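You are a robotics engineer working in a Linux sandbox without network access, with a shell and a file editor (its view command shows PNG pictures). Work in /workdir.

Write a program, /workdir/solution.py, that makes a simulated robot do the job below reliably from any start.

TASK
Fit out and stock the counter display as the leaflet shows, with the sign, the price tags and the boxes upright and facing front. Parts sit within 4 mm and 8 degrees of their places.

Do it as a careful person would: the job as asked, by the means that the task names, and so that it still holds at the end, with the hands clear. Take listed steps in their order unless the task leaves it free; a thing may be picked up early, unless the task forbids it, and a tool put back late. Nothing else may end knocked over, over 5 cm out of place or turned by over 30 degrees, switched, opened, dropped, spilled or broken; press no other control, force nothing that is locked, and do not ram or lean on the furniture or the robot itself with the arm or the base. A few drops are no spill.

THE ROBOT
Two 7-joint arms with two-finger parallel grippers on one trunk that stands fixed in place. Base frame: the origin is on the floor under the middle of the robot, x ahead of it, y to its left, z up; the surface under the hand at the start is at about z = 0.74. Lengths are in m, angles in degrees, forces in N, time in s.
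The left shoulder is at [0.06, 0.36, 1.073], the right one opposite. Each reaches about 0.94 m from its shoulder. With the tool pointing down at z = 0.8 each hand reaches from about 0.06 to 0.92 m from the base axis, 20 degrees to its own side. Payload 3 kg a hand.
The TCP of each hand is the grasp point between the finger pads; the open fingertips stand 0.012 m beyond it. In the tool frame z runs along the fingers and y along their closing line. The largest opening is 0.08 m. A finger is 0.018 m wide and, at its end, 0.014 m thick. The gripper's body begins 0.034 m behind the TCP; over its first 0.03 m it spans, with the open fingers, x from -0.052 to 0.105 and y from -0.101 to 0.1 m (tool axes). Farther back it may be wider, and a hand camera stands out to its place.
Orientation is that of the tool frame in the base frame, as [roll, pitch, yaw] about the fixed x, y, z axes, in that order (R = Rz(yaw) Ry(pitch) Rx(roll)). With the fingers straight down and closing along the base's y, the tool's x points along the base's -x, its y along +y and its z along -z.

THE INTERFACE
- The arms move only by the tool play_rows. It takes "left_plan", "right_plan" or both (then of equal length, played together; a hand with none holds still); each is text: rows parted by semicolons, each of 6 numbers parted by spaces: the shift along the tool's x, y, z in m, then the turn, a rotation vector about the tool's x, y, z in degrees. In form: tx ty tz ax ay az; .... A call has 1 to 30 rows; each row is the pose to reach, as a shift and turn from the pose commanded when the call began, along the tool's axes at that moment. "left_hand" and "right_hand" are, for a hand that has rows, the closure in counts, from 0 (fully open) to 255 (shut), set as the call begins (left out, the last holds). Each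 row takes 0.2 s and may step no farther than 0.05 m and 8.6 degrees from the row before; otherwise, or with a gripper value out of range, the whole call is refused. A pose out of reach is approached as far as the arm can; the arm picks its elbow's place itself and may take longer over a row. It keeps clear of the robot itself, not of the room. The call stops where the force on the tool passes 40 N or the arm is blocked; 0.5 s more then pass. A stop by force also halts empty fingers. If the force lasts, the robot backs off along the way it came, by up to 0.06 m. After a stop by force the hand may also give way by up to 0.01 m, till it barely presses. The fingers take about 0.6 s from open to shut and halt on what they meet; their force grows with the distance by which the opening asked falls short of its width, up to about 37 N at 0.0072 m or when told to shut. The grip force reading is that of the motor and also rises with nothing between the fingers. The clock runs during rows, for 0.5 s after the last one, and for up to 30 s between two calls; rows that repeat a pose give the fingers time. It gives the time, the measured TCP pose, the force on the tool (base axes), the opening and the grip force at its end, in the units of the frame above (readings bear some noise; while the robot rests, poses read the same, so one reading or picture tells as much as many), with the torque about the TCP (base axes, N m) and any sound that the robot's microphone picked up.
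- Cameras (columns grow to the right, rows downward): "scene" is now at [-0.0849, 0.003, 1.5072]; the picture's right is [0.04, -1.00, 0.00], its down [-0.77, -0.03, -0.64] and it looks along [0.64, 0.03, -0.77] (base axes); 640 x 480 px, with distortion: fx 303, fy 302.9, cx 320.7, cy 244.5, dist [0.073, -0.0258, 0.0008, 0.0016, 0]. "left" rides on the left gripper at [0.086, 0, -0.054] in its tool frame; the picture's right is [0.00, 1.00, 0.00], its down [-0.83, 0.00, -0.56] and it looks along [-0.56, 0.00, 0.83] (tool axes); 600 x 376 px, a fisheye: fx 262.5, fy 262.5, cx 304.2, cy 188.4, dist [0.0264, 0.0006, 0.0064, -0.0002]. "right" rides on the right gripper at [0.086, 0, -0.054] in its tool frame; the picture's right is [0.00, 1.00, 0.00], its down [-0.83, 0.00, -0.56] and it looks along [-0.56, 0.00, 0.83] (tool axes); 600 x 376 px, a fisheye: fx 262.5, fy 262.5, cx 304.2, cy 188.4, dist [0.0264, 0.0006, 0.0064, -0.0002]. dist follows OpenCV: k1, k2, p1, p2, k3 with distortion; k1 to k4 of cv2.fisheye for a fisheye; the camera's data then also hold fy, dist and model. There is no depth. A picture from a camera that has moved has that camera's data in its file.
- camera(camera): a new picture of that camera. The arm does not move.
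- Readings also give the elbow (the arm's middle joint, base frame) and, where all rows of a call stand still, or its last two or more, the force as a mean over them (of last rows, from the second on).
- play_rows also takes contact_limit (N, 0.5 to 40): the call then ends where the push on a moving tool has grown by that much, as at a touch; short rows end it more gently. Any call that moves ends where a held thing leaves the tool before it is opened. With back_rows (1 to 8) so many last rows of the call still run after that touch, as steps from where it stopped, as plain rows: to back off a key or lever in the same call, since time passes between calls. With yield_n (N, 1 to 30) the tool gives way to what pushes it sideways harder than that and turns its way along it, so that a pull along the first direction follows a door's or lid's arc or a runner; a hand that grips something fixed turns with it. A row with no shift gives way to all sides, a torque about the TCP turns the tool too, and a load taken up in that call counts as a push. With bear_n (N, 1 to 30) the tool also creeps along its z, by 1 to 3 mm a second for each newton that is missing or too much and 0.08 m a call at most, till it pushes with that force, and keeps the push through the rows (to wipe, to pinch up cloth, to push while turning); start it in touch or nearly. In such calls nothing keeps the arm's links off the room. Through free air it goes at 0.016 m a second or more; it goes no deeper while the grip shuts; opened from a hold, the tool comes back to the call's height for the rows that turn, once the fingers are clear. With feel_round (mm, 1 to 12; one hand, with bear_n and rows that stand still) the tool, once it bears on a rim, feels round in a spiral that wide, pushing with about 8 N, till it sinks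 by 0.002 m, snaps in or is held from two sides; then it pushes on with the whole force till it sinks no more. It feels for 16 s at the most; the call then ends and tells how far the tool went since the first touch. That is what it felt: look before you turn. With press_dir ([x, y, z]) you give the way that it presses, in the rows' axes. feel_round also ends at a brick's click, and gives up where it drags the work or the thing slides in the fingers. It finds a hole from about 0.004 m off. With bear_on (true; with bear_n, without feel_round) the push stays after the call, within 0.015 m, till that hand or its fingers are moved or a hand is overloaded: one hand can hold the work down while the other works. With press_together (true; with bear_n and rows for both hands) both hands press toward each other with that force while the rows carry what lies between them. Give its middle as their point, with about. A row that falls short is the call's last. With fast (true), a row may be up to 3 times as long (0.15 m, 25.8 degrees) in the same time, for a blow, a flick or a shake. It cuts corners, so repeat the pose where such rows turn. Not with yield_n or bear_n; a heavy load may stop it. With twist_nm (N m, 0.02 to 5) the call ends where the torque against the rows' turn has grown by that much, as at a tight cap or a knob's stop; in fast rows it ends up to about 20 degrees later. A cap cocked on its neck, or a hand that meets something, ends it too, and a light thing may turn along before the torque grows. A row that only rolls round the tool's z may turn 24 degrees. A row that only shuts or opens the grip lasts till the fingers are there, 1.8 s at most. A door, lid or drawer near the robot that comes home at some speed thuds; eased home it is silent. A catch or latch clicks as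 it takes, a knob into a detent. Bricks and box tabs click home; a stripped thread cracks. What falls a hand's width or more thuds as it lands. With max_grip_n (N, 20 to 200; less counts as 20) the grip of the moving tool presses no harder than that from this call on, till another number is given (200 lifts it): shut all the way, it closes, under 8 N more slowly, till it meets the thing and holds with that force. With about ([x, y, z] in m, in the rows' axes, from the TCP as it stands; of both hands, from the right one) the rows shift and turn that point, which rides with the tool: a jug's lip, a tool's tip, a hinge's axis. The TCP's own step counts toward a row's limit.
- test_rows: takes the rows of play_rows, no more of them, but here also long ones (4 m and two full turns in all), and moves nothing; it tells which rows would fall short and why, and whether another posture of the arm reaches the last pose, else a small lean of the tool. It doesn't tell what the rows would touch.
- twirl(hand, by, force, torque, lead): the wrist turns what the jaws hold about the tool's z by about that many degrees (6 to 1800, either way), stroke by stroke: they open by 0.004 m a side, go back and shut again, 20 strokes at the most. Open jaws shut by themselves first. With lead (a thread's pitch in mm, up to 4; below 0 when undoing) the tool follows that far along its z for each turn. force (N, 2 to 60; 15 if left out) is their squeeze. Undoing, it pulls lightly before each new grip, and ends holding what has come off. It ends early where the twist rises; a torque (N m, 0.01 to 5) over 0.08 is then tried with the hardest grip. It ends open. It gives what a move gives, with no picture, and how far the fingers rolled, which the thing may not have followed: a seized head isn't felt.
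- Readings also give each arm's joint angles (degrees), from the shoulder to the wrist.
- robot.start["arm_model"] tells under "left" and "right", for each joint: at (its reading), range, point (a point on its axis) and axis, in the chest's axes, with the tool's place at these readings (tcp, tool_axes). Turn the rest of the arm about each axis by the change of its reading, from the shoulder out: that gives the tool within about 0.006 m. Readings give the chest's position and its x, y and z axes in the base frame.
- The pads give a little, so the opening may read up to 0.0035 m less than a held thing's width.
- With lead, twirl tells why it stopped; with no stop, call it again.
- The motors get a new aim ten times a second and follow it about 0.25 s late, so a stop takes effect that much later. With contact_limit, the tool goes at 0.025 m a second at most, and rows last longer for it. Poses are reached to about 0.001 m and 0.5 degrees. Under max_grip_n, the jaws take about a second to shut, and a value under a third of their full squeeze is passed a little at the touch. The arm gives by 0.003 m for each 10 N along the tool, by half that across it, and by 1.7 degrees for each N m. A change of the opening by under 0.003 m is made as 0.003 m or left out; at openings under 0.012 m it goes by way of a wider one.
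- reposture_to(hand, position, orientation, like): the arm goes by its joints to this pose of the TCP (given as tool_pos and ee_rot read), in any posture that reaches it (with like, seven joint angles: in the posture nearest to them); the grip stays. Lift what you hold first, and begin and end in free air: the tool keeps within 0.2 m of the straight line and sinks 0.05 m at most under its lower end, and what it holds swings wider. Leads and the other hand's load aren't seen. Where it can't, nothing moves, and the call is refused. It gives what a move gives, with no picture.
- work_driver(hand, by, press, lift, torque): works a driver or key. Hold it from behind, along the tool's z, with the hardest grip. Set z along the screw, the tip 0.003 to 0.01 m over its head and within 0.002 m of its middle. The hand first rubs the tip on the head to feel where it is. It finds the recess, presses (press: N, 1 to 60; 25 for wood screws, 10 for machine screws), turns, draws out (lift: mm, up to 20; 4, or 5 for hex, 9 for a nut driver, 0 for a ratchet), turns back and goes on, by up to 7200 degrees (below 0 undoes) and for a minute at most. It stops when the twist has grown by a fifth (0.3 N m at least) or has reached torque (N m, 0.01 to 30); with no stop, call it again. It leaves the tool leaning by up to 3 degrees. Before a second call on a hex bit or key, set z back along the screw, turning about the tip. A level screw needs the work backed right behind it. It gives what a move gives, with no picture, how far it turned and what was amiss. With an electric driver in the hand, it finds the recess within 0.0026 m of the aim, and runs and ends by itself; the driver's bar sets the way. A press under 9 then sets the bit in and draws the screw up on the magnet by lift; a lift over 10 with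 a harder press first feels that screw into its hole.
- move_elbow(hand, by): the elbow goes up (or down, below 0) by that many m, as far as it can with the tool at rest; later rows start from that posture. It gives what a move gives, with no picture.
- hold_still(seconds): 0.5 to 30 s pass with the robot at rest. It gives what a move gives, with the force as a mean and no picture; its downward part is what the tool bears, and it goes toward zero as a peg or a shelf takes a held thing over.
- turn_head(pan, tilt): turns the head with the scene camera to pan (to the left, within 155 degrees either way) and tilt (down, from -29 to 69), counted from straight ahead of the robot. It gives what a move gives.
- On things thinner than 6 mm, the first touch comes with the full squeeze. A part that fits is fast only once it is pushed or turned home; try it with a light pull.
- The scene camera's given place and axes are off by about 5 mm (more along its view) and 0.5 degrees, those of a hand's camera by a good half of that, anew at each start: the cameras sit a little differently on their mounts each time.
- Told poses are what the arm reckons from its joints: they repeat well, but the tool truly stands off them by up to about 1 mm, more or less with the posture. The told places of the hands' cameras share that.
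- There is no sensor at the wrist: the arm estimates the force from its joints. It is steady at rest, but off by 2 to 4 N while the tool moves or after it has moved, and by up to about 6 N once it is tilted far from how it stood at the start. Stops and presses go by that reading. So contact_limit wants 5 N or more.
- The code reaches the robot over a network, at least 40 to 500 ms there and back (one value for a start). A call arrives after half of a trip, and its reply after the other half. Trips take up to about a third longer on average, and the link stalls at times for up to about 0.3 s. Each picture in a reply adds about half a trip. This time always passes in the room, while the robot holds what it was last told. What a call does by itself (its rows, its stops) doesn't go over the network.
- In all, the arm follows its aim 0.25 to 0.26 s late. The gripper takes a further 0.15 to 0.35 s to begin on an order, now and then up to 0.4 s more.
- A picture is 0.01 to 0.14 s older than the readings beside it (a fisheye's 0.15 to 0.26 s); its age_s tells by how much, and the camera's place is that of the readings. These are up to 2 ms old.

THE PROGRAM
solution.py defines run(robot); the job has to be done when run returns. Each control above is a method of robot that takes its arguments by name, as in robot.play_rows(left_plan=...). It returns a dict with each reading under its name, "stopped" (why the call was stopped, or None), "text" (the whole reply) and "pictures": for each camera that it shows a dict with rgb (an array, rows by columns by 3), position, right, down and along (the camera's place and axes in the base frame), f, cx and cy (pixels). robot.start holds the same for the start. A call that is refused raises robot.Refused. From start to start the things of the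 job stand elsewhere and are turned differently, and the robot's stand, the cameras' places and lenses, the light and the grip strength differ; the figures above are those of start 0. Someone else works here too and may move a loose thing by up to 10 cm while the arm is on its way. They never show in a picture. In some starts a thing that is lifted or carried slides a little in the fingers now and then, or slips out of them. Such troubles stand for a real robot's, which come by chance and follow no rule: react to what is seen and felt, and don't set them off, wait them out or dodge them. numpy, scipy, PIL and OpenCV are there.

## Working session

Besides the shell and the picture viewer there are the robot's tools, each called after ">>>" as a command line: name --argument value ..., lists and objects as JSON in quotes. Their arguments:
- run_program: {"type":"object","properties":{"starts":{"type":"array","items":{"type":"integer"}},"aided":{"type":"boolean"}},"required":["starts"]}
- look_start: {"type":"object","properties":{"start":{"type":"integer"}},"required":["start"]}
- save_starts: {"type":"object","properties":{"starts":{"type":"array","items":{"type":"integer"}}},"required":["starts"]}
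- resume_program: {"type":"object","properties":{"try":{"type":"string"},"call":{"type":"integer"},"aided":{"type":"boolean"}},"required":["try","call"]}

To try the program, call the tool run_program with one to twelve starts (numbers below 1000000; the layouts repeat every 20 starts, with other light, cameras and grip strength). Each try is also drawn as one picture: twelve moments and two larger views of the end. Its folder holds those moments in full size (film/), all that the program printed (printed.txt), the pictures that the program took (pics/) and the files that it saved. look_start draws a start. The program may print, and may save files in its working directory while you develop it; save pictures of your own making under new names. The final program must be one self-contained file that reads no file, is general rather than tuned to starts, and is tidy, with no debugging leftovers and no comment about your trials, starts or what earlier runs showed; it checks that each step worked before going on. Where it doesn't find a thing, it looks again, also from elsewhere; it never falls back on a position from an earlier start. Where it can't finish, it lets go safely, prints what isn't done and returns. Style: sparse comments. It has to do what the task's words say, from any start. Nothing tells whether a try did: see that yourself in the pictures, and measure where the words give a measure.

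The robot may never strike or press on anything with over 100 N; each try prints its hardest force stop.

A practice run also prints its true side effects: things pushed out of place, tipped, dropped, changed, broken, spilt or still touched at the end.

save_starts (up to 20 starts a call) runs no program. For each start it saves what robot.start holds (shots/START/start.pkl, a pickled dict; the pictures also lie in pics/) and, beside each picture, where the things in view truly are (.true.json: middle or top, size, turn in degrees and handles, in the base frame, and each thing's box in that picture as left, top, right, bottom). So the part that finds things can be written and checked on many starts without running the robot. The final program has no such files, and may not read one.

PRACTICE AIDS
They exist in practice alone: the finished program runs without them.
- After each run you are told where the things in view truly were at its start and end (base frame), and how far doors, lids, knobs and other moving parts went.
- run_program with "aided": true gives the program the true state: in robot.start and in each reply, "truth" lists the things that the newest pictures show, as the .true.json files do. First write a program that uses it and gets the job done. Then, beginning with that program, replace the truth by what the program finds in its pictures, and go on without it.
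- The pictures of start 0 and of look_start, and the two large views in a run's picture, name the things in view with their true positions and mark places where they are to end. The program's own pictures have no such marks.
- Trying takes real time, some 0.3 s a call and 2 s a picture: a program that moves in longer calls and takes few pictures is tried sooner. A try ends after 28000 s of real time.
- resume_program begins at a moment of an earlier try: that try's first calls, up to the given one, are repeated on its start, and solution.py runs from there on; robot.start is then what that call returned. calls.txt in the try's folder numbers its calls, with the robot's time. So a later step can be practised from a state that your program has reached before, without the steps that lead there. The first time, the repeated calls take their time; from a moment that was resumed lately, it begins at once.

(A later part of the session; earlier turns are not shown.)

>>> run_program --starts '[400,401,402,403,404,405,406,407,408,409,410,411]'

```text
start 400: the program ran to its end; ended at 1203 s after 457 calls; force stops 0; side effects: none; picture: runs/057_start400/film.png
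truly, at the start (base frame, m): counter display middle [0.699, -0.027, 0.797], turned 1.0 degrees; white price tag middle [0.353, -0.029, 0.779], turned -93.0 degrees; red price tag middle [0.366, 0.19, 0.779], turned -93.0 degrees; yellow price tag middle [0.347, -0.139, 0.779], turned -93.0 degrees; green price tag middle [0.359, 0.08, 0.779], turned -93.0 degrees; shelf divider middle [0.424, 0.197, 0.784], turned -93.0 degrees; shelf divider middle [0.404, -0.152, 0.784], turned -93.0 degrees; header sign middle [0.414, 0.022, 0.825], turned -93.0 degrees; mini cling film roll middle [0.412, 0.37, 0.767], turned 2.0 degrees; mini cling film roll middle [0.413, 0.458, 0.767], turned -2.0 degrees; mini cling film roll middle [0.413, 0.546, 0.767], turned 1.0 degrees; mini cling film box middle [0.637, 0.349, 0.766], turned 1.0 degrees; mini cling film box middle [0.637, 0.424, 0.766], turned -1.0 degrees; mini cling film box middle [0.638, 0.499, 0.766], turned 0.0 degrees; mini cling film box middle [0.638, 0.574, 0.766], turned -2.0 degrees; snack bag roll middle [0.418, -0.309, 0.767], turned -177.0 degrees
truly, at the end (base frame, m): counter display middle [0.699, -0.027, 0.797], turned 1.0 degrees; white price tag middle [0.353, -0.029, 0.779], turned -93.0 degrees; red price tag middle [0.365, 0.19, 0.779], turned -93.0 degrees; yellow price tag middle [0.346, -0.139, 0.779], turned -93.0 degrees; green price tag middle [0.359, 0.08, 0.779], turned -93.0 degrees; shelf divider middle [0.654, 0.012, 0.862], turned 146.0 degrees; shelf divider middle [0.698, 0.048, 0.859], turned -89.0 degrees; header sign middle [0.414, 0.022, 0.825], turned -93.0 degrees; mini cling film roll middle [0.412, 0.37, 0.767], turned 2.0 degrees; mini cling film roll middle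 [0.413, 0.458, 0.767], turned -2.0 degrees; mini cling film roll middle [0.413, 0.546, 0.767], turned 1.0 degrees; mini cling film box middle [0.637, 0.349, 0.766], turned 1.0 degrees; mini cling film box middle [0.637, 0.424, 0.766], turned -1.0 degrees; mini cling film box middle [0.638, 0.499, 0.766], turned 0.0 degrees; mini cling film box middle [0.638, 0.574, 0.766], turned -2.0 degrees; snack bag roll middle [0.418, -0.309, 0.767], turned -177.0 degrees
lower divider: stopped in row 5 (right hand): the held thing left the tool; the commanded pose is now the measured one
lower divider: it is not where it was put
lower divider: no hand can take it there
lower divider: no hand can take it there
lower divider: no hand can take it there
lower divider: it is not where it was put
lower divider: it is not where it was put
lower divider: no hand can take it there
lower divider: no hand can take it there
lower divider: no hand can take it there
Stopping: gave up on the lower divider
Not done: lower divider; sign; yellow tag; green tag; white tag; red tag; box, back; box, front; top box, back; top box, front; green roll, back; green roll, front; green roll, top; red roll, back; red roll, front; silver roll, back; silver roll, front; red roll, top; silver roll, top

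start 401: the program ran to its end; ended at 1423 s after 660 calls; force stops 0; side effects: none; picture: runs/057_start401/film.png
truly, at the start (base frame, m): counter display middle [0.605, 0.03, 0.797], turned -95.0 degrees; white price tag middle [0.304, -0.023, 0.779], turned -92.0 degrees; red price tag middle [0.313, 0.196, 0.779], turned -92.0 degrees; yellow price tag middle [0.3, -0.133, 0.779], turned -92.0 degrees; green price tag middle [0.309, 0.087, 0.779], turned -92.0 degrees; shelf divider middle [0.371, 0.204, 0.784], turned -92.0 degrees; shelf divider middle [0.357, -0.146, 0.784], turned -92.0 degrees; header sign middle [0.364, 0.029, 0.825], turned -92.0 degrees; mini cling film roll middle [0.432, 0.364, 0.767], turned 2.0 degrees; mini cling film roll middle [0.432, 0.452, 0.767], turned -2.0 degrees; mini cling film roll middle [0.432, 0.54, 0.767], turned 1.0 degrees; mini cling film box middle [0.657, 0.343, 0.766], turned 1.0 degrees; mini cling film box middle [0.657, 0.418, 0.766], turned -1.0 degrees; mini cling film box middle [0.657, 0.493, 0.766], turned 0.0 degrees; mini cling film box middle [0.657, 0.568, 0.766], turned -2.0 degrees; snack bag roll middle [0.513, -0.305, 0.767], turned -176.0 degrees
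truly, at the end (base frame, m): counter display middle [0.605, 0.03, 0.797], turned -95.0 degrees; white price tag middle [0.468, 0.155, 0.777], turned -94.0 degrees; red price tag middle [0.45, -0.071, 0.777], turned -95.0 degrees; yellow price tag middle [0.616, 0.142, 0.838], turned -95.0 degrees; green price tag middle [0.598, -0.082, 0.838], turned -94.0 degrees; shelf divider middle [0.532, 0.036, 0.798], turned -5.0 degrees; shelf divider middle [0.68, 0.024, 0.859], turned -5.0 degrees; header sign middle [0.752, 0.018, 0.9], turned -95.0 degrees; mini cling film roll middle [0.573, 0.146, 0.787], turned -95.0 degrees; mini cling film roll middle [0.509, 0.15, 0.787], turned 85.0 degrees; mini cling film roll middle [0.541, 0.15, 0.82], turned -95.0 degrees; mini cling film box middle [0.659, 0.139, 0.847], turned -94.0 degrees; mini cling film box middle [0.719, 0.134, 0.892], turned -94.0 degrees; mini cling film box middle [0.656, 0.139, 0.892], turned -95.0 degrees; mini cling film box middle [0.72, 0.134, 0.847], turned -95.0 degrees; snack bag roll middle [0.555, -0.078, 0.787], turned -95.0 degrees
The display is fitted out and stocked.

start 402: the program ran to its end; ended at 1305 s after 697 calls; force stops 0; side effects: none; picture: runs/057_start402/film.png
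truly, at the start (base frame, m): counter display middle [0.611, 0.172, 0.797], turned -91.0 degrees; white price tag middle [0.335, 0.139, 0.779], turned -91.0 degrees; red price tag middle [0.339, 0.359, 0.779], turned -91.0 degrees; yellow price tag middle [0.333, 0.029, 0.779], turned -91.0 degrees; green price tag middle [0.337, 0.249, 0.779], turned -91.0 degrees; shelf divider middle [0.398, 0.368, 0.784], turned -91.0 degrees; shelf divider middle [0.391, 0.018, 0.784], turned -91.0 degrees; header sign middle [0.394, 0.193, 0.825], turned -91.0 degrees; mini cling film roll middle [0.437, 0.518, 0.767], turned 2.0 degrees; mini cling film roll middle [0.437, 0.606, 0.767], turned -2.0 degrees; mini cling film roll middle [0.436, 0.694, 0.767], turned 1.0 degrees; mini cling film box middle [0.662, 0.499, 0.766], turned 1.0 degrees; mini cling film box middle [0.662, 0.574, 0.766], turned -1.0 degrees; mini cling film box middle [0.661, 0.649, 0.766], turned 1.0 degrees; mini cling film box middle [0.661, 0.724, 0.766], turned -1.0 degrees; snack bag roll middle [0.459, -0.159, 0.767], turned -179.0 degrees
truly, at the end (base frame, m): counter display middle [0.611, 0.172, 0.797], turned -91.0 degrees; white price tag middle [0.468, 0.287, 0.777], turned -91.0 degrees; red price tag middle [0.462, 0.063, 0.777], turned -91.0 degrees; yellow price tag middle [0.616, 0.284, 0.838], turned -91.0 degrees; green price tag middle [0.61, 0.059, 0.838], turned -91.0 degrees; shelf divider middle [0.686, 0.17, 0.859], turned 179.0 degrees; shelf divider middle [0.539, 0.174, 0.798], turned 179.0 degrees; header sign middle [0.758, 0.167, 0.9], turned -92.0 degrees; mini cling film roll middle [0.541, 0.286, 0.82], turned -91.0 degrees; mini cling film roll middle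 [0.509, 0.287, 0.787], turned -91.0 degrees; mini cling film roll middle [0.573, 0.285, 0.787], turned -91.0 degrees; mini cling film box middle [0.657, 0.284, 0.892], turned -92.0 degrees; mini cling film box middle [0.659, 0.283, 0.847], turned -91.0 degrees; mini cling film box middle [0.72, 0.282, 0.892], turned -91.0 degrees; mini cling film box middle [0.721, 0.281, 0.847], turned -91.0 degrees; snack bag roll middle [0.567, 0.061, 0.787], turned -91.0 degrees
The display is fitted out and stocked.

start 403: the program ran to its end; ended at 1372 s after 707 calls; force stops 0; side effects: none; picture: runs/057_start403/film.png
truly, at the start (base frame, m): counter display middle [0.675, 0.076, 0.797], turned -90.0 degrees; white price tag middle [0.371, 0.005, 0.779], turned -94.0 degrees; red price tag middle [0.385, 0.224, 0.779], turned -94.0 degrees; yellow price tag middle [0.364, -0.105, 0.779], turned -94.0 degrees; green price tag middle [0.378, 0.115, 0.779], turned -94.0 degrees; shelf divider middle [0.444, 0.231, 0.784], turned -94.0 degrees; shelf divider middle [0.421, -0.119, 0.784], turned -94.0 degrees; header sign middle [0.432, 0.056, 0.825], turned -94.0 degrees; mini cling film roll middle [0.47, 0.404, 0.767], turned 6.0 degrees; mini cling film roll middle [0.465, 0.492, 0.767], turned 2.0 degrees; mini cling film roll middle [0.459, 0.58, 0.767], turned 5.0 degrees; mini cling film box middle [0.696, 0.398, 0.766], turned 5.0 degrees; mini cling film box middle [0.691, 0.473, 0.766], turned 3.0 degrees; mini cling film box middle [0.687, 0.548, 0.766], turned 4.0 degrees; mini cling film box middle [0.682, 0.623, 0.766], turned 2.0 degrees; snack bag roll middle [0.529, -0.272, 0.767], turned -178.0 degrees
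truly, at the end (base frame, m): counter display middle [0.675, 0.076, 0.797], turned -90.0 degrees; white price tag middle [0.529, 0.187, 0.777], turned -90.0 degrees; red price tag middle [0.53, -0.038, 0.777], turned -90.0 degrees; yellow price tag middle [0.677, 0.188, 0.838], turned -90.0 degrees; green price tag middle [0.678, -0.036, 0.838], turned -89.0 degrees; shelf divider middle [0.75, 0.076, 0.859], turned -180.0 degrees; shelf divider middle [0.603, 0.076, 0.798], turned -180.0 degrees; header sign middle [0.823, 0.077, 0.9], turned -90.0 degrees; mini cling film roll middle [0.602, 0.189, 0.82], turned -90.0 degrees; mini cling film roll middle [0.57, 0.189, 0.787], turned -90.0 degrees; mini cling film roll middle [0.633, 0.189, 0.787], turned -90.0 degrees; mini cling film box middle [0.719, 0.19, 0.892], turned -90.0 degrees; mini cling film box middle [0.719, 0.189, 0.847], turned -90.0 degrees; mini cling film box middle [0.781, 0.189, 0.892], turned -90.0 degrees; snack bag roll middle [0.634, -0.035, 0.787], turned -90.0 degrees; snack bag roll middle [0.603, -0.037, 0.821], turned -90.0 degrees
The display is fitted out and stocked.

start 404: the program ran to its end; ended at 1462 s after 714 calls; force stops 0; side effects: none; picture: runs/057_start404/film.png
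truly, at the start (base frame, m): counter display middle [0.58, 0.059, 0.797], turned -90.0 degrees; white price tag middle [0.314, 0.021, 0.779], turned -88.0 degrees; red price tag middle [0.305, 0.241, 0.779], turned -88.0 degrees; yellow price tag middle [0.319, -0.089, 0.779], turned -88.0 degrees; green price tag middle [0.31, 0.131, 0.779], turned -88.0 degrees; shelf divider middle [0.363, 0.254, 0.784], turned -88.0 degrees; shelf divider middle [0.377, -0.096, 0.784], turned -88.0 degrees; header sign middle [0.37, 0.079, 0.825], turned -88.0 degrees; mini cling film roll middle [0.41, 0.409, 0.767], turned 4.0 degrees; mini cling film roll middle [0.407, 0.497, 0.767], turned 0.0 degrees; mini cling film roll middle [0.404, 0.585, 0.767], turned 3.0 degrees; mini cling film box middle [0.636, 0.397, 0.766], turned 3.0 degrees; mini cling film box middle [0.633, 0.472, 0.766], turned 1.0 degrees; mini cling film box middle [0.631, 0.547, 0.766], turned 3.0 degrees; mini cling film box middle [0.628, 0.622, 0.766], turned 1.0 degrees; snack bag roll middle [0.4, -0.257, 0.767], turned -177.0 degrees
truly, at the end (base frame, m): counter display middle [0.581, 0.06, 0.797], turned -90.0 degrees; white price tag middle [0.434, 0.172, 0.777], turned -90.0 degrees; red price tag middle [0.435, -0.054, 0.777], turned -89.0 degrees; yellow price tag middle [0.582, 0.172, 0.838], turned -90.0 degrees; green price tag middle [0.583, -0.053, 0.838], turned -90.0 degrees; shelf divider middle [0.508, 0.059, 0.798], turned 0.0 degrees; shelf divider middle [0.656, 0.06, 0.859], turned 0.0 degrees; header sign middle [0.727, 0.059, 0.9], turned -90.0 degrees; mini cling film roll middle [0.539, 0.172, 0.787], turned 90.0 degrees; mini cling film roll middle [0.507,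 0.172, 0.82], turned -90.0 degrees; mini cling film roll middle [0.475, 0.171, 0.787], turned -89.0 degrees; mini cling film box middle [0.624, 0.172, 0.892], turned -89.0 degrees; mini cling film box middle [0.623, 0.172, 0.847], turned -90.0 degrees; mini cling film box middle [0.685, 0.172, 0.892], turned -89.0 degrees; snack bag roll middle [0.54, -0.053, 0.787], turned 90.0 degrees; snack bag roll middle [0.476, -0.052, 0.787], turned 90.0 degrees
silver roll, top: no hand can take it there
The display is fitted out and stocked.

start 405: the program ran to its end; ended at 1421 s after 722 calls; force stops 0; side effects: none; picture: runs/057_start405/film.png
truly, at the start (base frame, m): counter display middle [0.577, 0.054, 0.797], turned -91.0 degrees; white price tag middle [0.316, -0.004, 0.779], turned -88.0 degrees; red price tag middle [0.309, 0.216, 0.779], turned -88.0 degrees; yellow price tag middle [0.319, -0.114, 0.779], turned -88.0 degrees; green price tag middle [0.312, 0.106, 0.779], turned -88.0 degrees; shelf divider middle [0.367, 0.228, 0.784], turned -88.0 degrees; shelf divider middle [0.378, -0.122, 0.784], turned -88.0 degrees; header sign middle [0.372, 0.053, 0.825], turned -88.0 degrees; mini cling film roll middle [0.414, 0.41, 0.767], turned 0.0 degrees; mini cling film roll middle [0.417, 0.498, 0.767], turned -4.0 degrees; mini cling film roll middle [0.42, 0.586, 0.767], turned -1.0 degrees; mini cling film box middle [0.639, 0.382, 0.766], turned -1.0 degrees; mini cling film box middle [0.641, 0.457, 0.766], turned -3.0 degrees; mini cling film box middle [0.643, 0.532, 0.766], turned -1.0 degrees; mini cling film box middle [0.646, 0.607, 0.766], turned -3.0 degrees; snack bag roll middle [0.452, -0.283, 0.767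], turned -178.0 degrees
truly, at the end (base frame, m): counter display middle [0.577, 0.054, 0.797], turned -91.0 degrees; white price tag middle [0.433, 0.17, 0.777], turned -91.0 degrees; red price tag middle [0.428, -0.055, 0.777], turned -91.0 degrees; yellow price tag middle [0.582, 0.166, 0.838], turned -91.0 degrees; green price tag middle [0.576, -0.058, 0.838], turned -91.0 degrees; shelf divider middle [0.504, 0.055, 0.798], turned -1.0 degrees; shelf divider middle [0.652, 0.052, 0.859], turned 179.0 degrees; header sign middle [0.724, 0.05, 0.9], turned -91.0 degrees; mini cling film roll middle [0.538, 0.169, 0.787], turned 89.0 degrees; mini cling film roll middle [0.506, 0.168, 0.821], turned -91.0 degrees; mini cling film roll middle [0.475, 0.169, 0.787], turned -91.0 degrees; mini cling film box middle [0.625, 0.167, 0.892], turned -91.0 degrees; mini cling film box middle [0.624, 0.165, 0.847], turned -91.0 degrees; mini cling film box middle [0.686, 0.164, 0.892], turned -91.0 degrees; snack bag roll middle [0.533, -0.058, 0.787], turned -91.0 degrees; snack bag roll middle [0.469, -0.056, 0.787], turned 88.0 degrees
The display is fitted out and stocked.

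start 406: the program ran to its end; ended at 1654 s after 702 calls; force stops 0; side effects: none; picture: runs/057_start406/film.png
truly, at the start (base frame, m): counter display middle [0.584, 0.145, 0.797], turned -91.0 degrees; white price tag middle [0.314, 0.073, 0.779], turned -90.0 degrees; red price tag middle [0.314, 0.293, 0.779], turned -90.0 degrees; yellow price tag middle [0.314, -0.037, 0.779], turned -90.0 degrees; green price tag middle [0.314, 0.183, 0.779], turned -90.0 degrees; shelf divider middle [0.372, 0.303, 0.784], turned -90.0 degrees; shelf divider middle [0.372, -0.047, 0.784], turned -90.0 degrees; header sign middle [0.372, 0.128, 0.825], turned -90.0 degrees; mini cling film roll middle [0.412, 0.467, 0.767], turned 0.0 degrees; mini cling film roll middle [0.415, 0.555, 0.767], turned -4.0 degrees; mini cling film roll middle [0.417, 0.643, 0.767], turned -1.0 degrees; mini cling film box middle [0.637, 0.44, 0.766], turned -1.0 degrees; mini cling film box middle [0.639, 0.515, 0.766], turned -3.0 degrees; mini cling film box middle [0.641, 0.59, 0.766], turned -1.0 degrees; mini cling film box middle [0.643, 0.665, 0.766], turned -3.0 degrees; snack bag roll middle [0.428, -0.205, 0.767], turned 178.0 degrees
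truly, at the end (base frame, m): counter display middle [0.584, 0.145, 0.797], turned -91.0 degrees; white price tag middle [0.439, 0.259, 0.777], turned -90.0 degrees; red price tag middle [0.437, 0.033, 0.777], turned -91.0 degrees; yellow price tag middle [0.587, 0.257, 0.838], turned -91.0 degrees; green price tag middle [0.585, 0.032, 0.838], turned -90.0 degrees; shelf divider middle [0.511, 0.145, 0.798], turned -1.0 degrees; shelf divider middle [0.658, 0.144, 0.859], turned 179.0 degrees; header sign middle [0.732, 0.143, 0.9], turned -90.0 degrees; mini cling film roll middle [0.512, 0.257, 0.82], turned 89.0 degrees; mini cling film roll middle [0.48, 0.259, 0.787], turned 89.0 degrees; mini cling film roll middle [0.544, 0.257, 0.787], turned -91.0 degrees; mini cling film box middle [0.629, 0.258, 0.892], turned -90.0 degrees; mini cling film box middle [0.63, 0.258, 0.847], turned -91.0 degrees; mini cling film box middle [0.691, 0.256, 0.892], turned -91.0 degrees; mini cling film box middle [0.691, 0.256, 0.847], turned -90.0 degrees; snack bag roll middle [0.542, 0.034, 0.787], turned 89.0 degrees
silver roll, back: there is no free way
The display is fitted out and stocked.

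start 407: the program ran to its end; ended at 1963 s after 868 calls; force stops 0; side effects: none; picture: runs/057_start407/film.png
truly, at the start (base frame, m): counter display middle [0.741, 0.135, 0.797], turned 2.0 degrees; white price tag middle [0.305, 0.07, 0.779], turned -89.0 degrees; red price tag middle [0.302, 0.29, 0.779], turned -89.0 degrees; yellow price tag middle [0.306, -0.04, 0.779], turned -89.0 degrees; green price tag middle [0.303, 0.18, 0.779], turned -89.0 degrees; shelf divider middle [0.36, 0.301, 0.784], turned -89.0 degrees; shelf divider middle [0.364, -0.049, 0.784], turned -89.0 degrees; header sign middle [0.362, 0.126, 0.825], turned -89.0 degrees; mini cling film roll middle [0.401, 0.456, 0.767], turned 1.0 degrees; mini cling film roll middle [0.403, 0.544, 0.767], turned -3.0 degrees; mini cling film roll middle [0.405, 0.632, 0.767], turned 0.0 degrees; mini cling film box middle [0.626, 0.43, 0.766], turned 0.0 degrees; mini cling film box middle [0.627, 0.505, 0.766], turned -2.0 degrees; mini cling film box middle [0.629, 0.58, 0.766], turned -1.0 degrees; mini cling film box middle [0.631, 0.655, 0.766], turned -3.0 degrees; snack bag roll middle [0.467, -0.212, 0.767], turned -177.0 degrees
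truly, at the end (base frame, m): counter display middle [0.74, 0.136, 0.797], turned 2.0 degrees; white price tag middle [0.633, -0.015, 0.777], turned 2.0 degrees; red price tag middle [0.858, -0.007, 0.777], turned 2.0 degrees; yellow price tag middle [0.628, 0.133, 0.838], turned 2.0 degrees; green price tag middle [0.853, 0.141, 0.838], turned 2.0 degrees; shelf divider middle [0.738, 0.21, 0.859], turned 92.0 degrees; shelf divider middle [0.743, 0.062, 0.798], turned -88.0 degrees; header sign middle [0.736, 0.282, 0.9], turned 2.0 degrees; mini cling film roll middle [0.63, 0.058, 0.82], turned -178.0 degrees; mini cling film roll middle [0.631, 0.026, 0.787], turned 2.0 degrees; mini cling film roll middle [0.63, 0.09, 0.787], turned 2.0 degrees; mini cling film box middle [0.624, 0.236, 0.847], turned 2.0 degrees; mini cling film box middle [0.625, 0.236, 0.892], turned 2.0 degrees; mini cling film box middle [0.626, 0.174, 0.892], turned 2.0 degrees; mini cling film box middle [0.627, 0.174, 0.847], turned 2.0 degrees; snack bag roll middle [0.854, 0.098, 0.787], turned 2.0 degrees
silver roll, top: the display is not where it was
The display is fitted out and stocked.

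start 408: the program ran to its end; ended at 1612 s after 748 calls; force stops 0; side effects: none; picture: runs/057_start408/film.png
truly, at the start (base frame, m): counter display middle [0.723, 0.112, 0.797], turned -8.0 degrees; white price tag middle [0.355, 0.069, 0.779], turned -91.0 degrees; red price tag middle [0.358, 0.289, 0.779], turned -91.0 degrees; yellow price tag middle [0.353, -0.041, 0.779], turned -91.0 degrees; green price tag middle [0.356, 0.179, 0.779], turned -91.0 degrees; shelf divider middle [0.416, 0.298, 0.784], turned -91.0 degrees; shelf divider middle [0.411, -0.052, 0.784], turned -91.0 degrees; header sign middle [0.414, 0.123, 0.825], turned -91.0 degrees; mini cling film roll middle [0.43, 0.453, 0.767], turned 4.0 degrees; mini cling film roll middle [0.426, 0.54, 0.767], turned 0.0 degrees; mini cling film roll middle [0.422, 0.628, 0.767], turned 3.0 degrees; mini cling film box middle [0.655, 0.442, 0.766], turned 3.0 degrees; mini cling film box middle [0.652, 0.517, 0.766], turned 1.0 degrees; mini cling film box middle [0.649, 0.592, 0.766], turned 3.0 degrees; mini cling film box middle [0.645, 0.667, 0.766], turned 1.0 degrees; snack bag roll middle [0.416, -0.204, 0.767], turned -180.0 degrees
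truly, at the end (base frame, m): counter display middle [0.723, 0.112, 0.797], turned -8.0 degrees; white price tag middle [0.59, -0.017, 0.777], turned -8.0 degrees; red price tag middle [0.813, -0.049, 0.777], turned -8.0 degrees; yellow price tag middle [0.612, 0.129, 0.838], turned -8.0 degrees; green price tag middle [0.834, 0.098, 0.838], turned -9.0 degrees; shelf divider middle [0.734, 0.186, 0.859], turned -98.0 degrees; shelf divider middle [0.712, 0.039, 0.798], turned -98.0 degrees; header sign middle [0.744, 0.257, 0.9], turned -8.0 degrees; mini cling film roll middle [0.607, 0.087, 0.787], turned 172.0 degrees; mini cling film roll middle [0.602, 0.055, 0.82], turned -8.0 degrees; mini cling film roll middle [0.597, 0.024, 0.787], turned -8.0 degrees; mini cling film box middle [0.626, 0.231, 0.847], turned -7.0 degrees; mini cling film box middle [0.628, 0.232, 0.892], turned -8.0 degrees; mini cling film box middle [0.618, 0.171, 0.892], turned -8.0 degrees; mini cling film box middle [0.619, 0.17, 0.847], turned -8.0 degrees; snack bag roll middle [0.828, 0.055, 0.787], turned -8.0 degrees
top box, front: stopped in row 8 (left hand): the held thing left the tool; the commanded pose is now the measured one
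The display is fitted out and stocked.

start 409: the program ran to its end; ended at 1408 s after 695 calls; force stops 0; side effects: none; picture: runs/057_start409/film.png
truly, at the start (base frame, m): counter display middle [0.631, 0.111, 0.797], turned -90.0 degrees; white price tag middle [0.367, 0.069, 0.779], turned -90.0 degrees; red price tag middle [0.368, 0.289, 0.779], turned -90.0 degrees; yellow price tag middle [0.367, -0.041, 0.779], turned -90.0 degrees; green price tag middle [0.368, 0.179, 0.779], turned -90.0 degrees; shelf divider middle [0.426, 0.299, 0.784], turned -90.0 degrees; shelf divider middle [0.425, -0.051, 0.784], turned -90.0 degrees; header sign middle [0.425, 0.124, 0.825], turned -90.0 degrees; mini cling film roll middle [0.463, 0.45, 0.767], turned 3.0 degrees; mini cling film roll middle [0.462, 0.538, 0.767], turned -1.0 degrees; mini cling film roll middle [0.46, 0.626, 0.767], turned 2.0 degrees; mini cling film box middle [0.689, 0.434, 0.766], turned 2.0 degrees; mini cling film box middle [0.687, 0.509, 0.766], turned 0.0 degrees; mini cling film box middle [0.686, 0.584, 0.766], turned 2.0 degrees; mini cling film box middle [0.685, 0.659, 0.766], turned 0.0 degrees; snack bag roll middle [0.499, -0.198, 0.767], turned -178.0 degrees
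truly, at the end (base frame, m): counter display middle [0.631, 0.111, 0.797], turned -90.0 degrees; white price tag middle [0.485, 0.224, 0.777], turned -90.0 degrees; red price tag middle [0.485, -0.001, 0.777], turned -90.0 degrees; yellow price tag middle [0.633, 0.224, 0.838], turned -90.0 degrees; green price tag middle [0.633, -0.001, 0.838], turned -90.0 degrees; shelf divider middle [0.706, 0.111, 0.859], turned 180.0 degrees; shelf divider middle [0.558, 0.111, 0.798], turned 180.0 degrees; header sign middle [0.778, 0.11, 0.9], turned -90.0 degrees; mini cling film roll middle [0.589, 0.224, 0.787], turned -90.0 degrees; mini cling film roll middle [0.558, 0.224, 0.82], turned -90.0 degrees; mini cling film roll middle [0.526, 0.224, 0.787], turned -90.0 degrees; mini cling film box middle [0.675, 0.223, 0.892], turned -90.0 degrees; mini cling film box middle [0.674, 0.223, 0.847], turned -90.0 degrees; mini cling film box middle [0.737, 0.222, 0.892], turned -90.0 degrees; mini cling film box middle [0.737, 0.222, 0.847], turned -90.0 degrees; snack bag roll middle [0.589, -0.003, 0.787], turned -90.0 degrees
The display is fitted out and stocked.

start 410: the program ran to its end; ended at 1438 s after 678 calls; force stops 0; side effects: none; picture: runs/057_start410/film.png
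truly, at the start (base frame, m): counter display middle [0.613, 0.019, 0.797], turned -93.0 degrees; white price tag middle [0.327, -0.029, 0.779], turned -90.0 degrees; red price tag middle [0.329, 0.191, 0.779], turned -90.0 degrees; yellow price tag middle [0.327, -0.139, 0.779], turned -90.0 degrees; green price tag middle [0.328, 0.081, 0.779], turned -90.0 degrees; shelf divider middle [0.387, 0.201, 0.784], turned -90.0 degrees; shelf divider middle [0.385, -0.149, 0.784], turned -90.0 degrees; header sign middle [0.386, 0.026, 0.825], turned -90.0 degrees; mini cling film roll middle [0.4, 0.379, 0.767], turned 0.0 degrees; mini cling film roll middle [0.403, 0.467, 0.767], turned -4.0 degrees; mini cling film roll middle [0.407, 0.555, 0.767], turned -1.0 degrees; mini cling film box middle [0.624, 0.351, 0.766], turned -1.0 degrees; mini cling film box middle [0.627, 0.426, 0.766], turned -3.0 degrees; mini cling film box middle [0.63, 0.501, 0.766], turned -2.0 degrees; mini cling film box middle [0.632, 0.576, 0.766], turned -4.0 degrees; snack bag roll middle [0.5, -0.33, 0.767], turned -177.0 degrees
truly, at the end (base frame, m): counter display middle [0.613, 0.019, 0.797], turned -93.0 degrees; white price tag middle [0.472, 0.138, 0.777], turned -93.0 degrees; red price tag middle [0.462, -0.086, 0.777], turned -93.0 degrees; yellow price tag middle [0.62, 0.132, 0.838], turned -93.0 degrees; green price tag middle [0.609, -0.093, 0.838], turned -92.0 degrees; shelf divider middle [0.539, 0.023, 0.798], turned -3.0 degrees; shelf divider middle [0.687, 0.016, 0.859], turned 177.0 degrees; header sign middle [0.76, 0.011, 0.9], turned -93.0 degrees; mini cling film roll middle [0.577, 0.136, 0.787], turned 87.0 degrees; mini cling film roll middle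 [0.545, 0.135, 0.82], turned -93.0 degrees; mini cling film roll middle [0.513, 0.136, 0.787], turned -93.0 degrees; mini cling film box middle [0.723, 0.126, 0.892], turned -93.0 degrees; mini cling film box middle [0.662, 0.128, 0.892], turned -93.0 degrees; mini cling film box middle [0.661, 0.129, 0.847], turned -93.0 degrees; snack bag roll middle [0.565, -0.09, 0.787], turned -92.0 degrees; snack bag roll middle [0.534, -0.09, 0.821], turned -93.0 degrees
The display is fitted out and stocked.

start 411: the program ran to its end; ended at 587 s after 278 calls; force stops 0; side effects: none; picture: runs/057_start411/film.png
truly, at the start (base frame, m): counter display middle [0.632, 0.096, 0.797], turned -91.0 degrees; white price tag middle [0.373, 0.02, 0.779], turned -90.0 degrees; red price tag middle [0.373, 0.24, 0.779], turned -90.0 degrees; yellow price tag middle [0.373, -0.09, 0.779], turned -90.0 degrees; green price tag middle [0.373, 0.13, 0.779], turned -90.0 degrees; shelf divider middle [0.431, 0.25, 0.784], turned -90.0 degrees; shelf divider middle [0.431, -0.1, 0.784], turned -90.0 degrees; header sign middle [0.431, 0.075, 0.825], turned -90.0 degrees; mini cling film roll middle [0.469, 0.413, 0.767], turned 1.0 degrees; mini cling film roll middle [0.471, 0.501, 0.767], turned -3.0 degrees; mini cling film roll middle [0.473, 0.588, 0.767], turned 0.0 degrees; mini cling film box middle [0.694, 0.387, 0.766], turned 0.0 degrees; mini cling film box middle [0.695, 0.462, 0.766], turned -2.0 degrees; mini cling film box middle [0.697, 0.537, 0.766], turned -1.0 degrees; mini cling film box middle [0.699, 0.612, 0.766], turned -3.0 degrees; snack bag roll middle [0.464, -0.256, 0.767], turned -178.0 degrees
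truly, at the end (base frame, m): counter display middle [0.632, 0.096, 0.797], turned -91.0 degrees; white price tag middle [0.373, 0.02, 0.779], turned -90.0 degrees; red price tag middle [0.373, 0.24, 0.779], turned -90.0 degrees; yellow price tag middle [0.636, 0.209, 0.838], turned -91.0 degrees; green price tag middle [0.393, 0.163, 0.762], turned -81.0 degrees; shelf divider middle [0.558, 0.098, 0.798], turned -1.0 degrees; shelf divider middle [0.706, 0.094, 0.859], turned 179.0 degrees; header sign middle [0.777, 0.092, 0.9], turned -91.0 degrees; mini cling film roll middle [0.469, 0.413, 0.767], turned 1.0 degrees; mini cling film roll middle [0.471, 0.501, 0.767], turned -3.0 degrees; mini cling film roll middle [0.473, 0.588, 0.767], turned 0.0 degrees; mini cling film box middle [0.694, 0.387, 0.766], turned 0.0 degrees; mini cling film box middle [0.695, 0.462, 0.766], turned -2.0 degrees; mini cling film box middle [0.697, 0.537, 0.766], turned -1.0 degrees; mini cling film box middle [0.699, 0.612, 0.766], turned -3.0 degrees; snack bag roll middle [0.464, -0.256, 0.767], turned -178.0 degrees
green tag: stopped in row 11 (right hand): the held thing left the tool; the commanded pose is now the measured one
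green tag: no hand can take it there
green tag: no hand can take it there
green tag: no hand can take it there
green tag: no hand can take it there
green tag: no hand can take it there
green tag: no hand can take it there
green tag: no hand can take it there
green tag: no hand can take it there
green tag: no hand can take it there
Stopping: gave up on the green tag
Not done: green tag; white tag; red tag; box, back; box, front; top box, back; top box, front; green roll, back; green roll, front; green roll, top; red roll, back; red roll, front; silver roll, back; silver roll, front; red roll, top; silver roll, top
```

View /workdir/runs/057_start400/film.png

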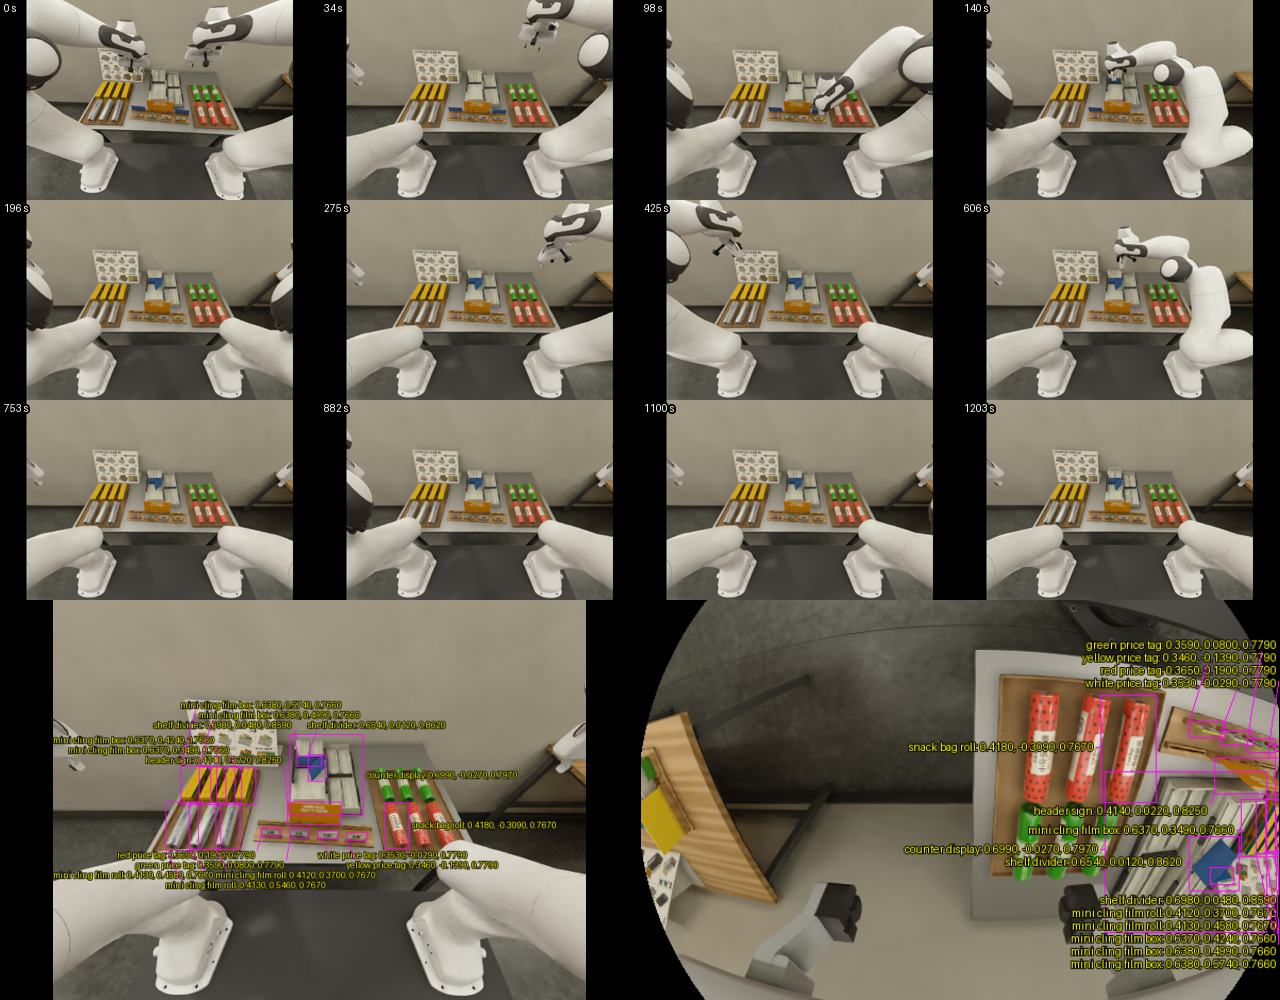

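View /workdir/runs/057_start411/film.png

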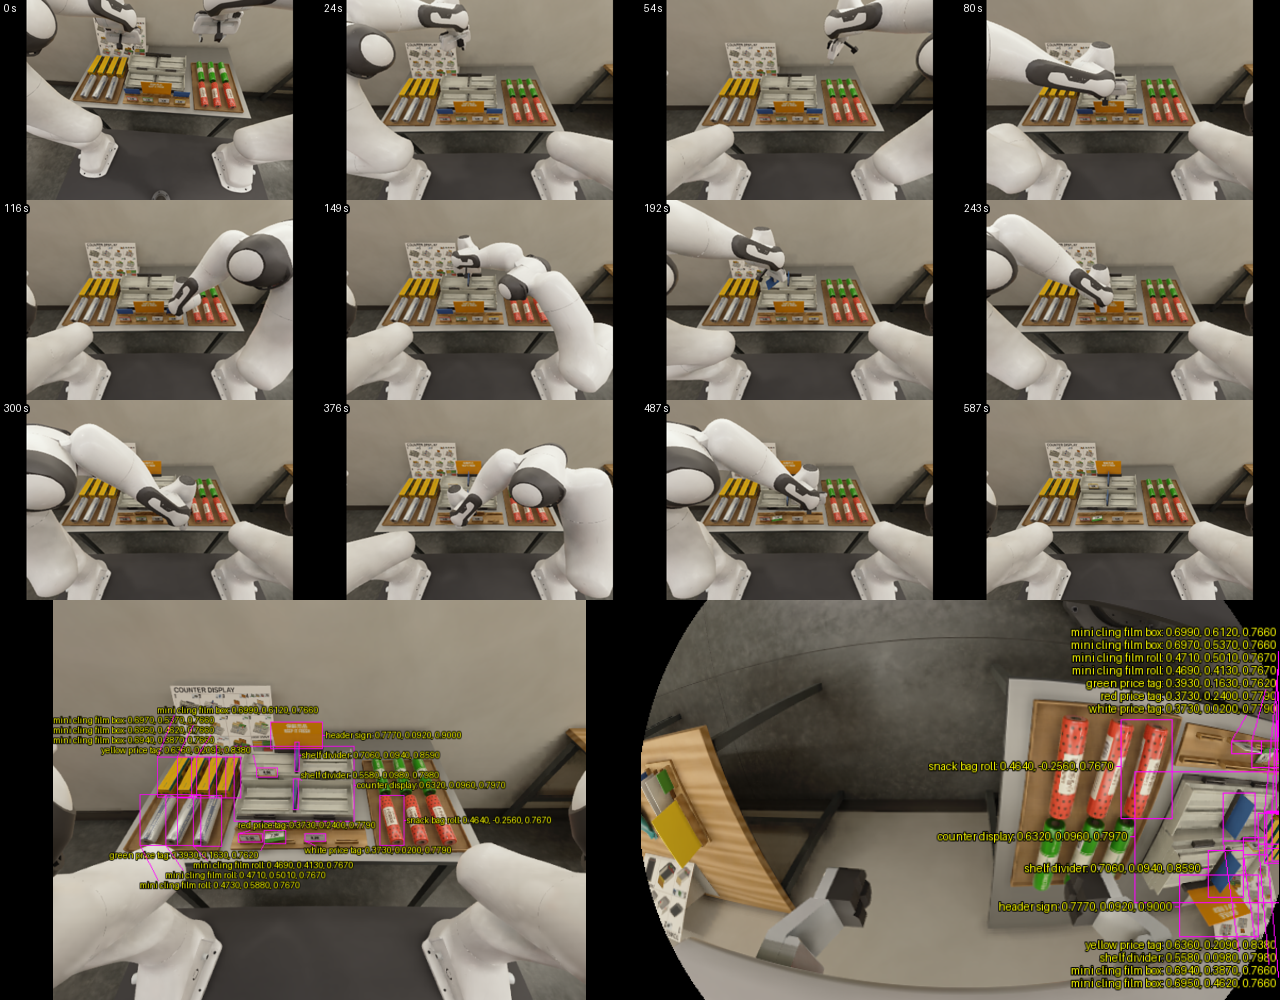

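```bash
cd /workdir; ls runs/057_start400 runs/057_start411; ls runs/057_start411/pics | tail -12; head -c 1500 runs/057_start411/calls.txt; echo; grep -n -i 'left the tool' runs/057_start4{00,11}/calls.txt | cut -c1-300
```

```text
runs/057_start400:
calls.txt
film
film.png
pics
printed.txt
solution.py

runs/057_start411:
calls.txt
film
film.png
pics
printed.txt
solution.py
306_left.json
306_left.png
308_left.json
308_left.png
310_left.json
310_left.png
313_left.json
313_left.png
315_left.json
315_left.png
317_left.json
317_left.png
1 3.8 s play_rows
2 7.8 s play_rows
3 9.1 s turn_head
4 9.2 s camera
5 15.8 s play_rows
6 15.9 s camera
7 19.4 s play_rows
8 19.5 s camera
9 23.7 s play_rows
10 23.8 s camera
11 27.0 s play_rows
12 30.0 s play_rows
13 33.2 s play_rows
14 36.5 s play_rows
15 36.6 s camera
16 40.1 s play_rows
17 40.3 s camera
18 44.5 s play_rows
19 46.0 s reposture_to
20 47.6 s hold_still
21 47.8 s camera
22 54.0 s play_rows
23 57.0 s play_rows
24 57.1 s camera
25 60.2 s play_rows
26 60.3 s camera
27 64.5 s play_rows
28 66.4 s reposture_to
29 68.0 s hold_still
30 70.6 s play_rows
31 70.8 s camera
32 73.9 s play_rows
33 74.0 s camera
34 78.5 s play_rows
35 80.3 s reposture_to
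36 82.0 s hold_still
37 82.1 s camera
38 92.2 s play_rows
39 94.4 s reposture_to
40 96.0 s hold_still
41 100.7 s play_rows
42 102.7 s reposture_to
43 104.3 s hold_still
44 104.4 s camera
45 107.1 s play_rows
46 108.8 s play_rows
47 110.0 s play_rows
48 111.2 s play_rows
49 112.4 s play_rows
50 112.5 s camera
51 116.0 s play_rows
52 117.2 s play_rows
53 118.4 s play_rows
54 119.7 s play_rows
55 121.9 s play_rows
56 122.0 s camera
57 124.9 s play_rows
58 130.0 s play_rows
59 130.1 s camera
60 131.5 s play_rows
61 132.8 s play_rows
62 134.0 s play_rows
63 137.2 s play_rows
64 140.2 s play_rows
65 140.3 s camera
66 141.8 s play_rows
67 144.6 s play_rows
68 147.2 s play_rows
69 149.2 s play_rows
70 150.9 s play_rows
71 153.5 s play_rows
72 153.6 s camera
73 158.4 s play_rows
74 161.6 s play_rows
75 163.6 s reposture_to
76 165.2 
```

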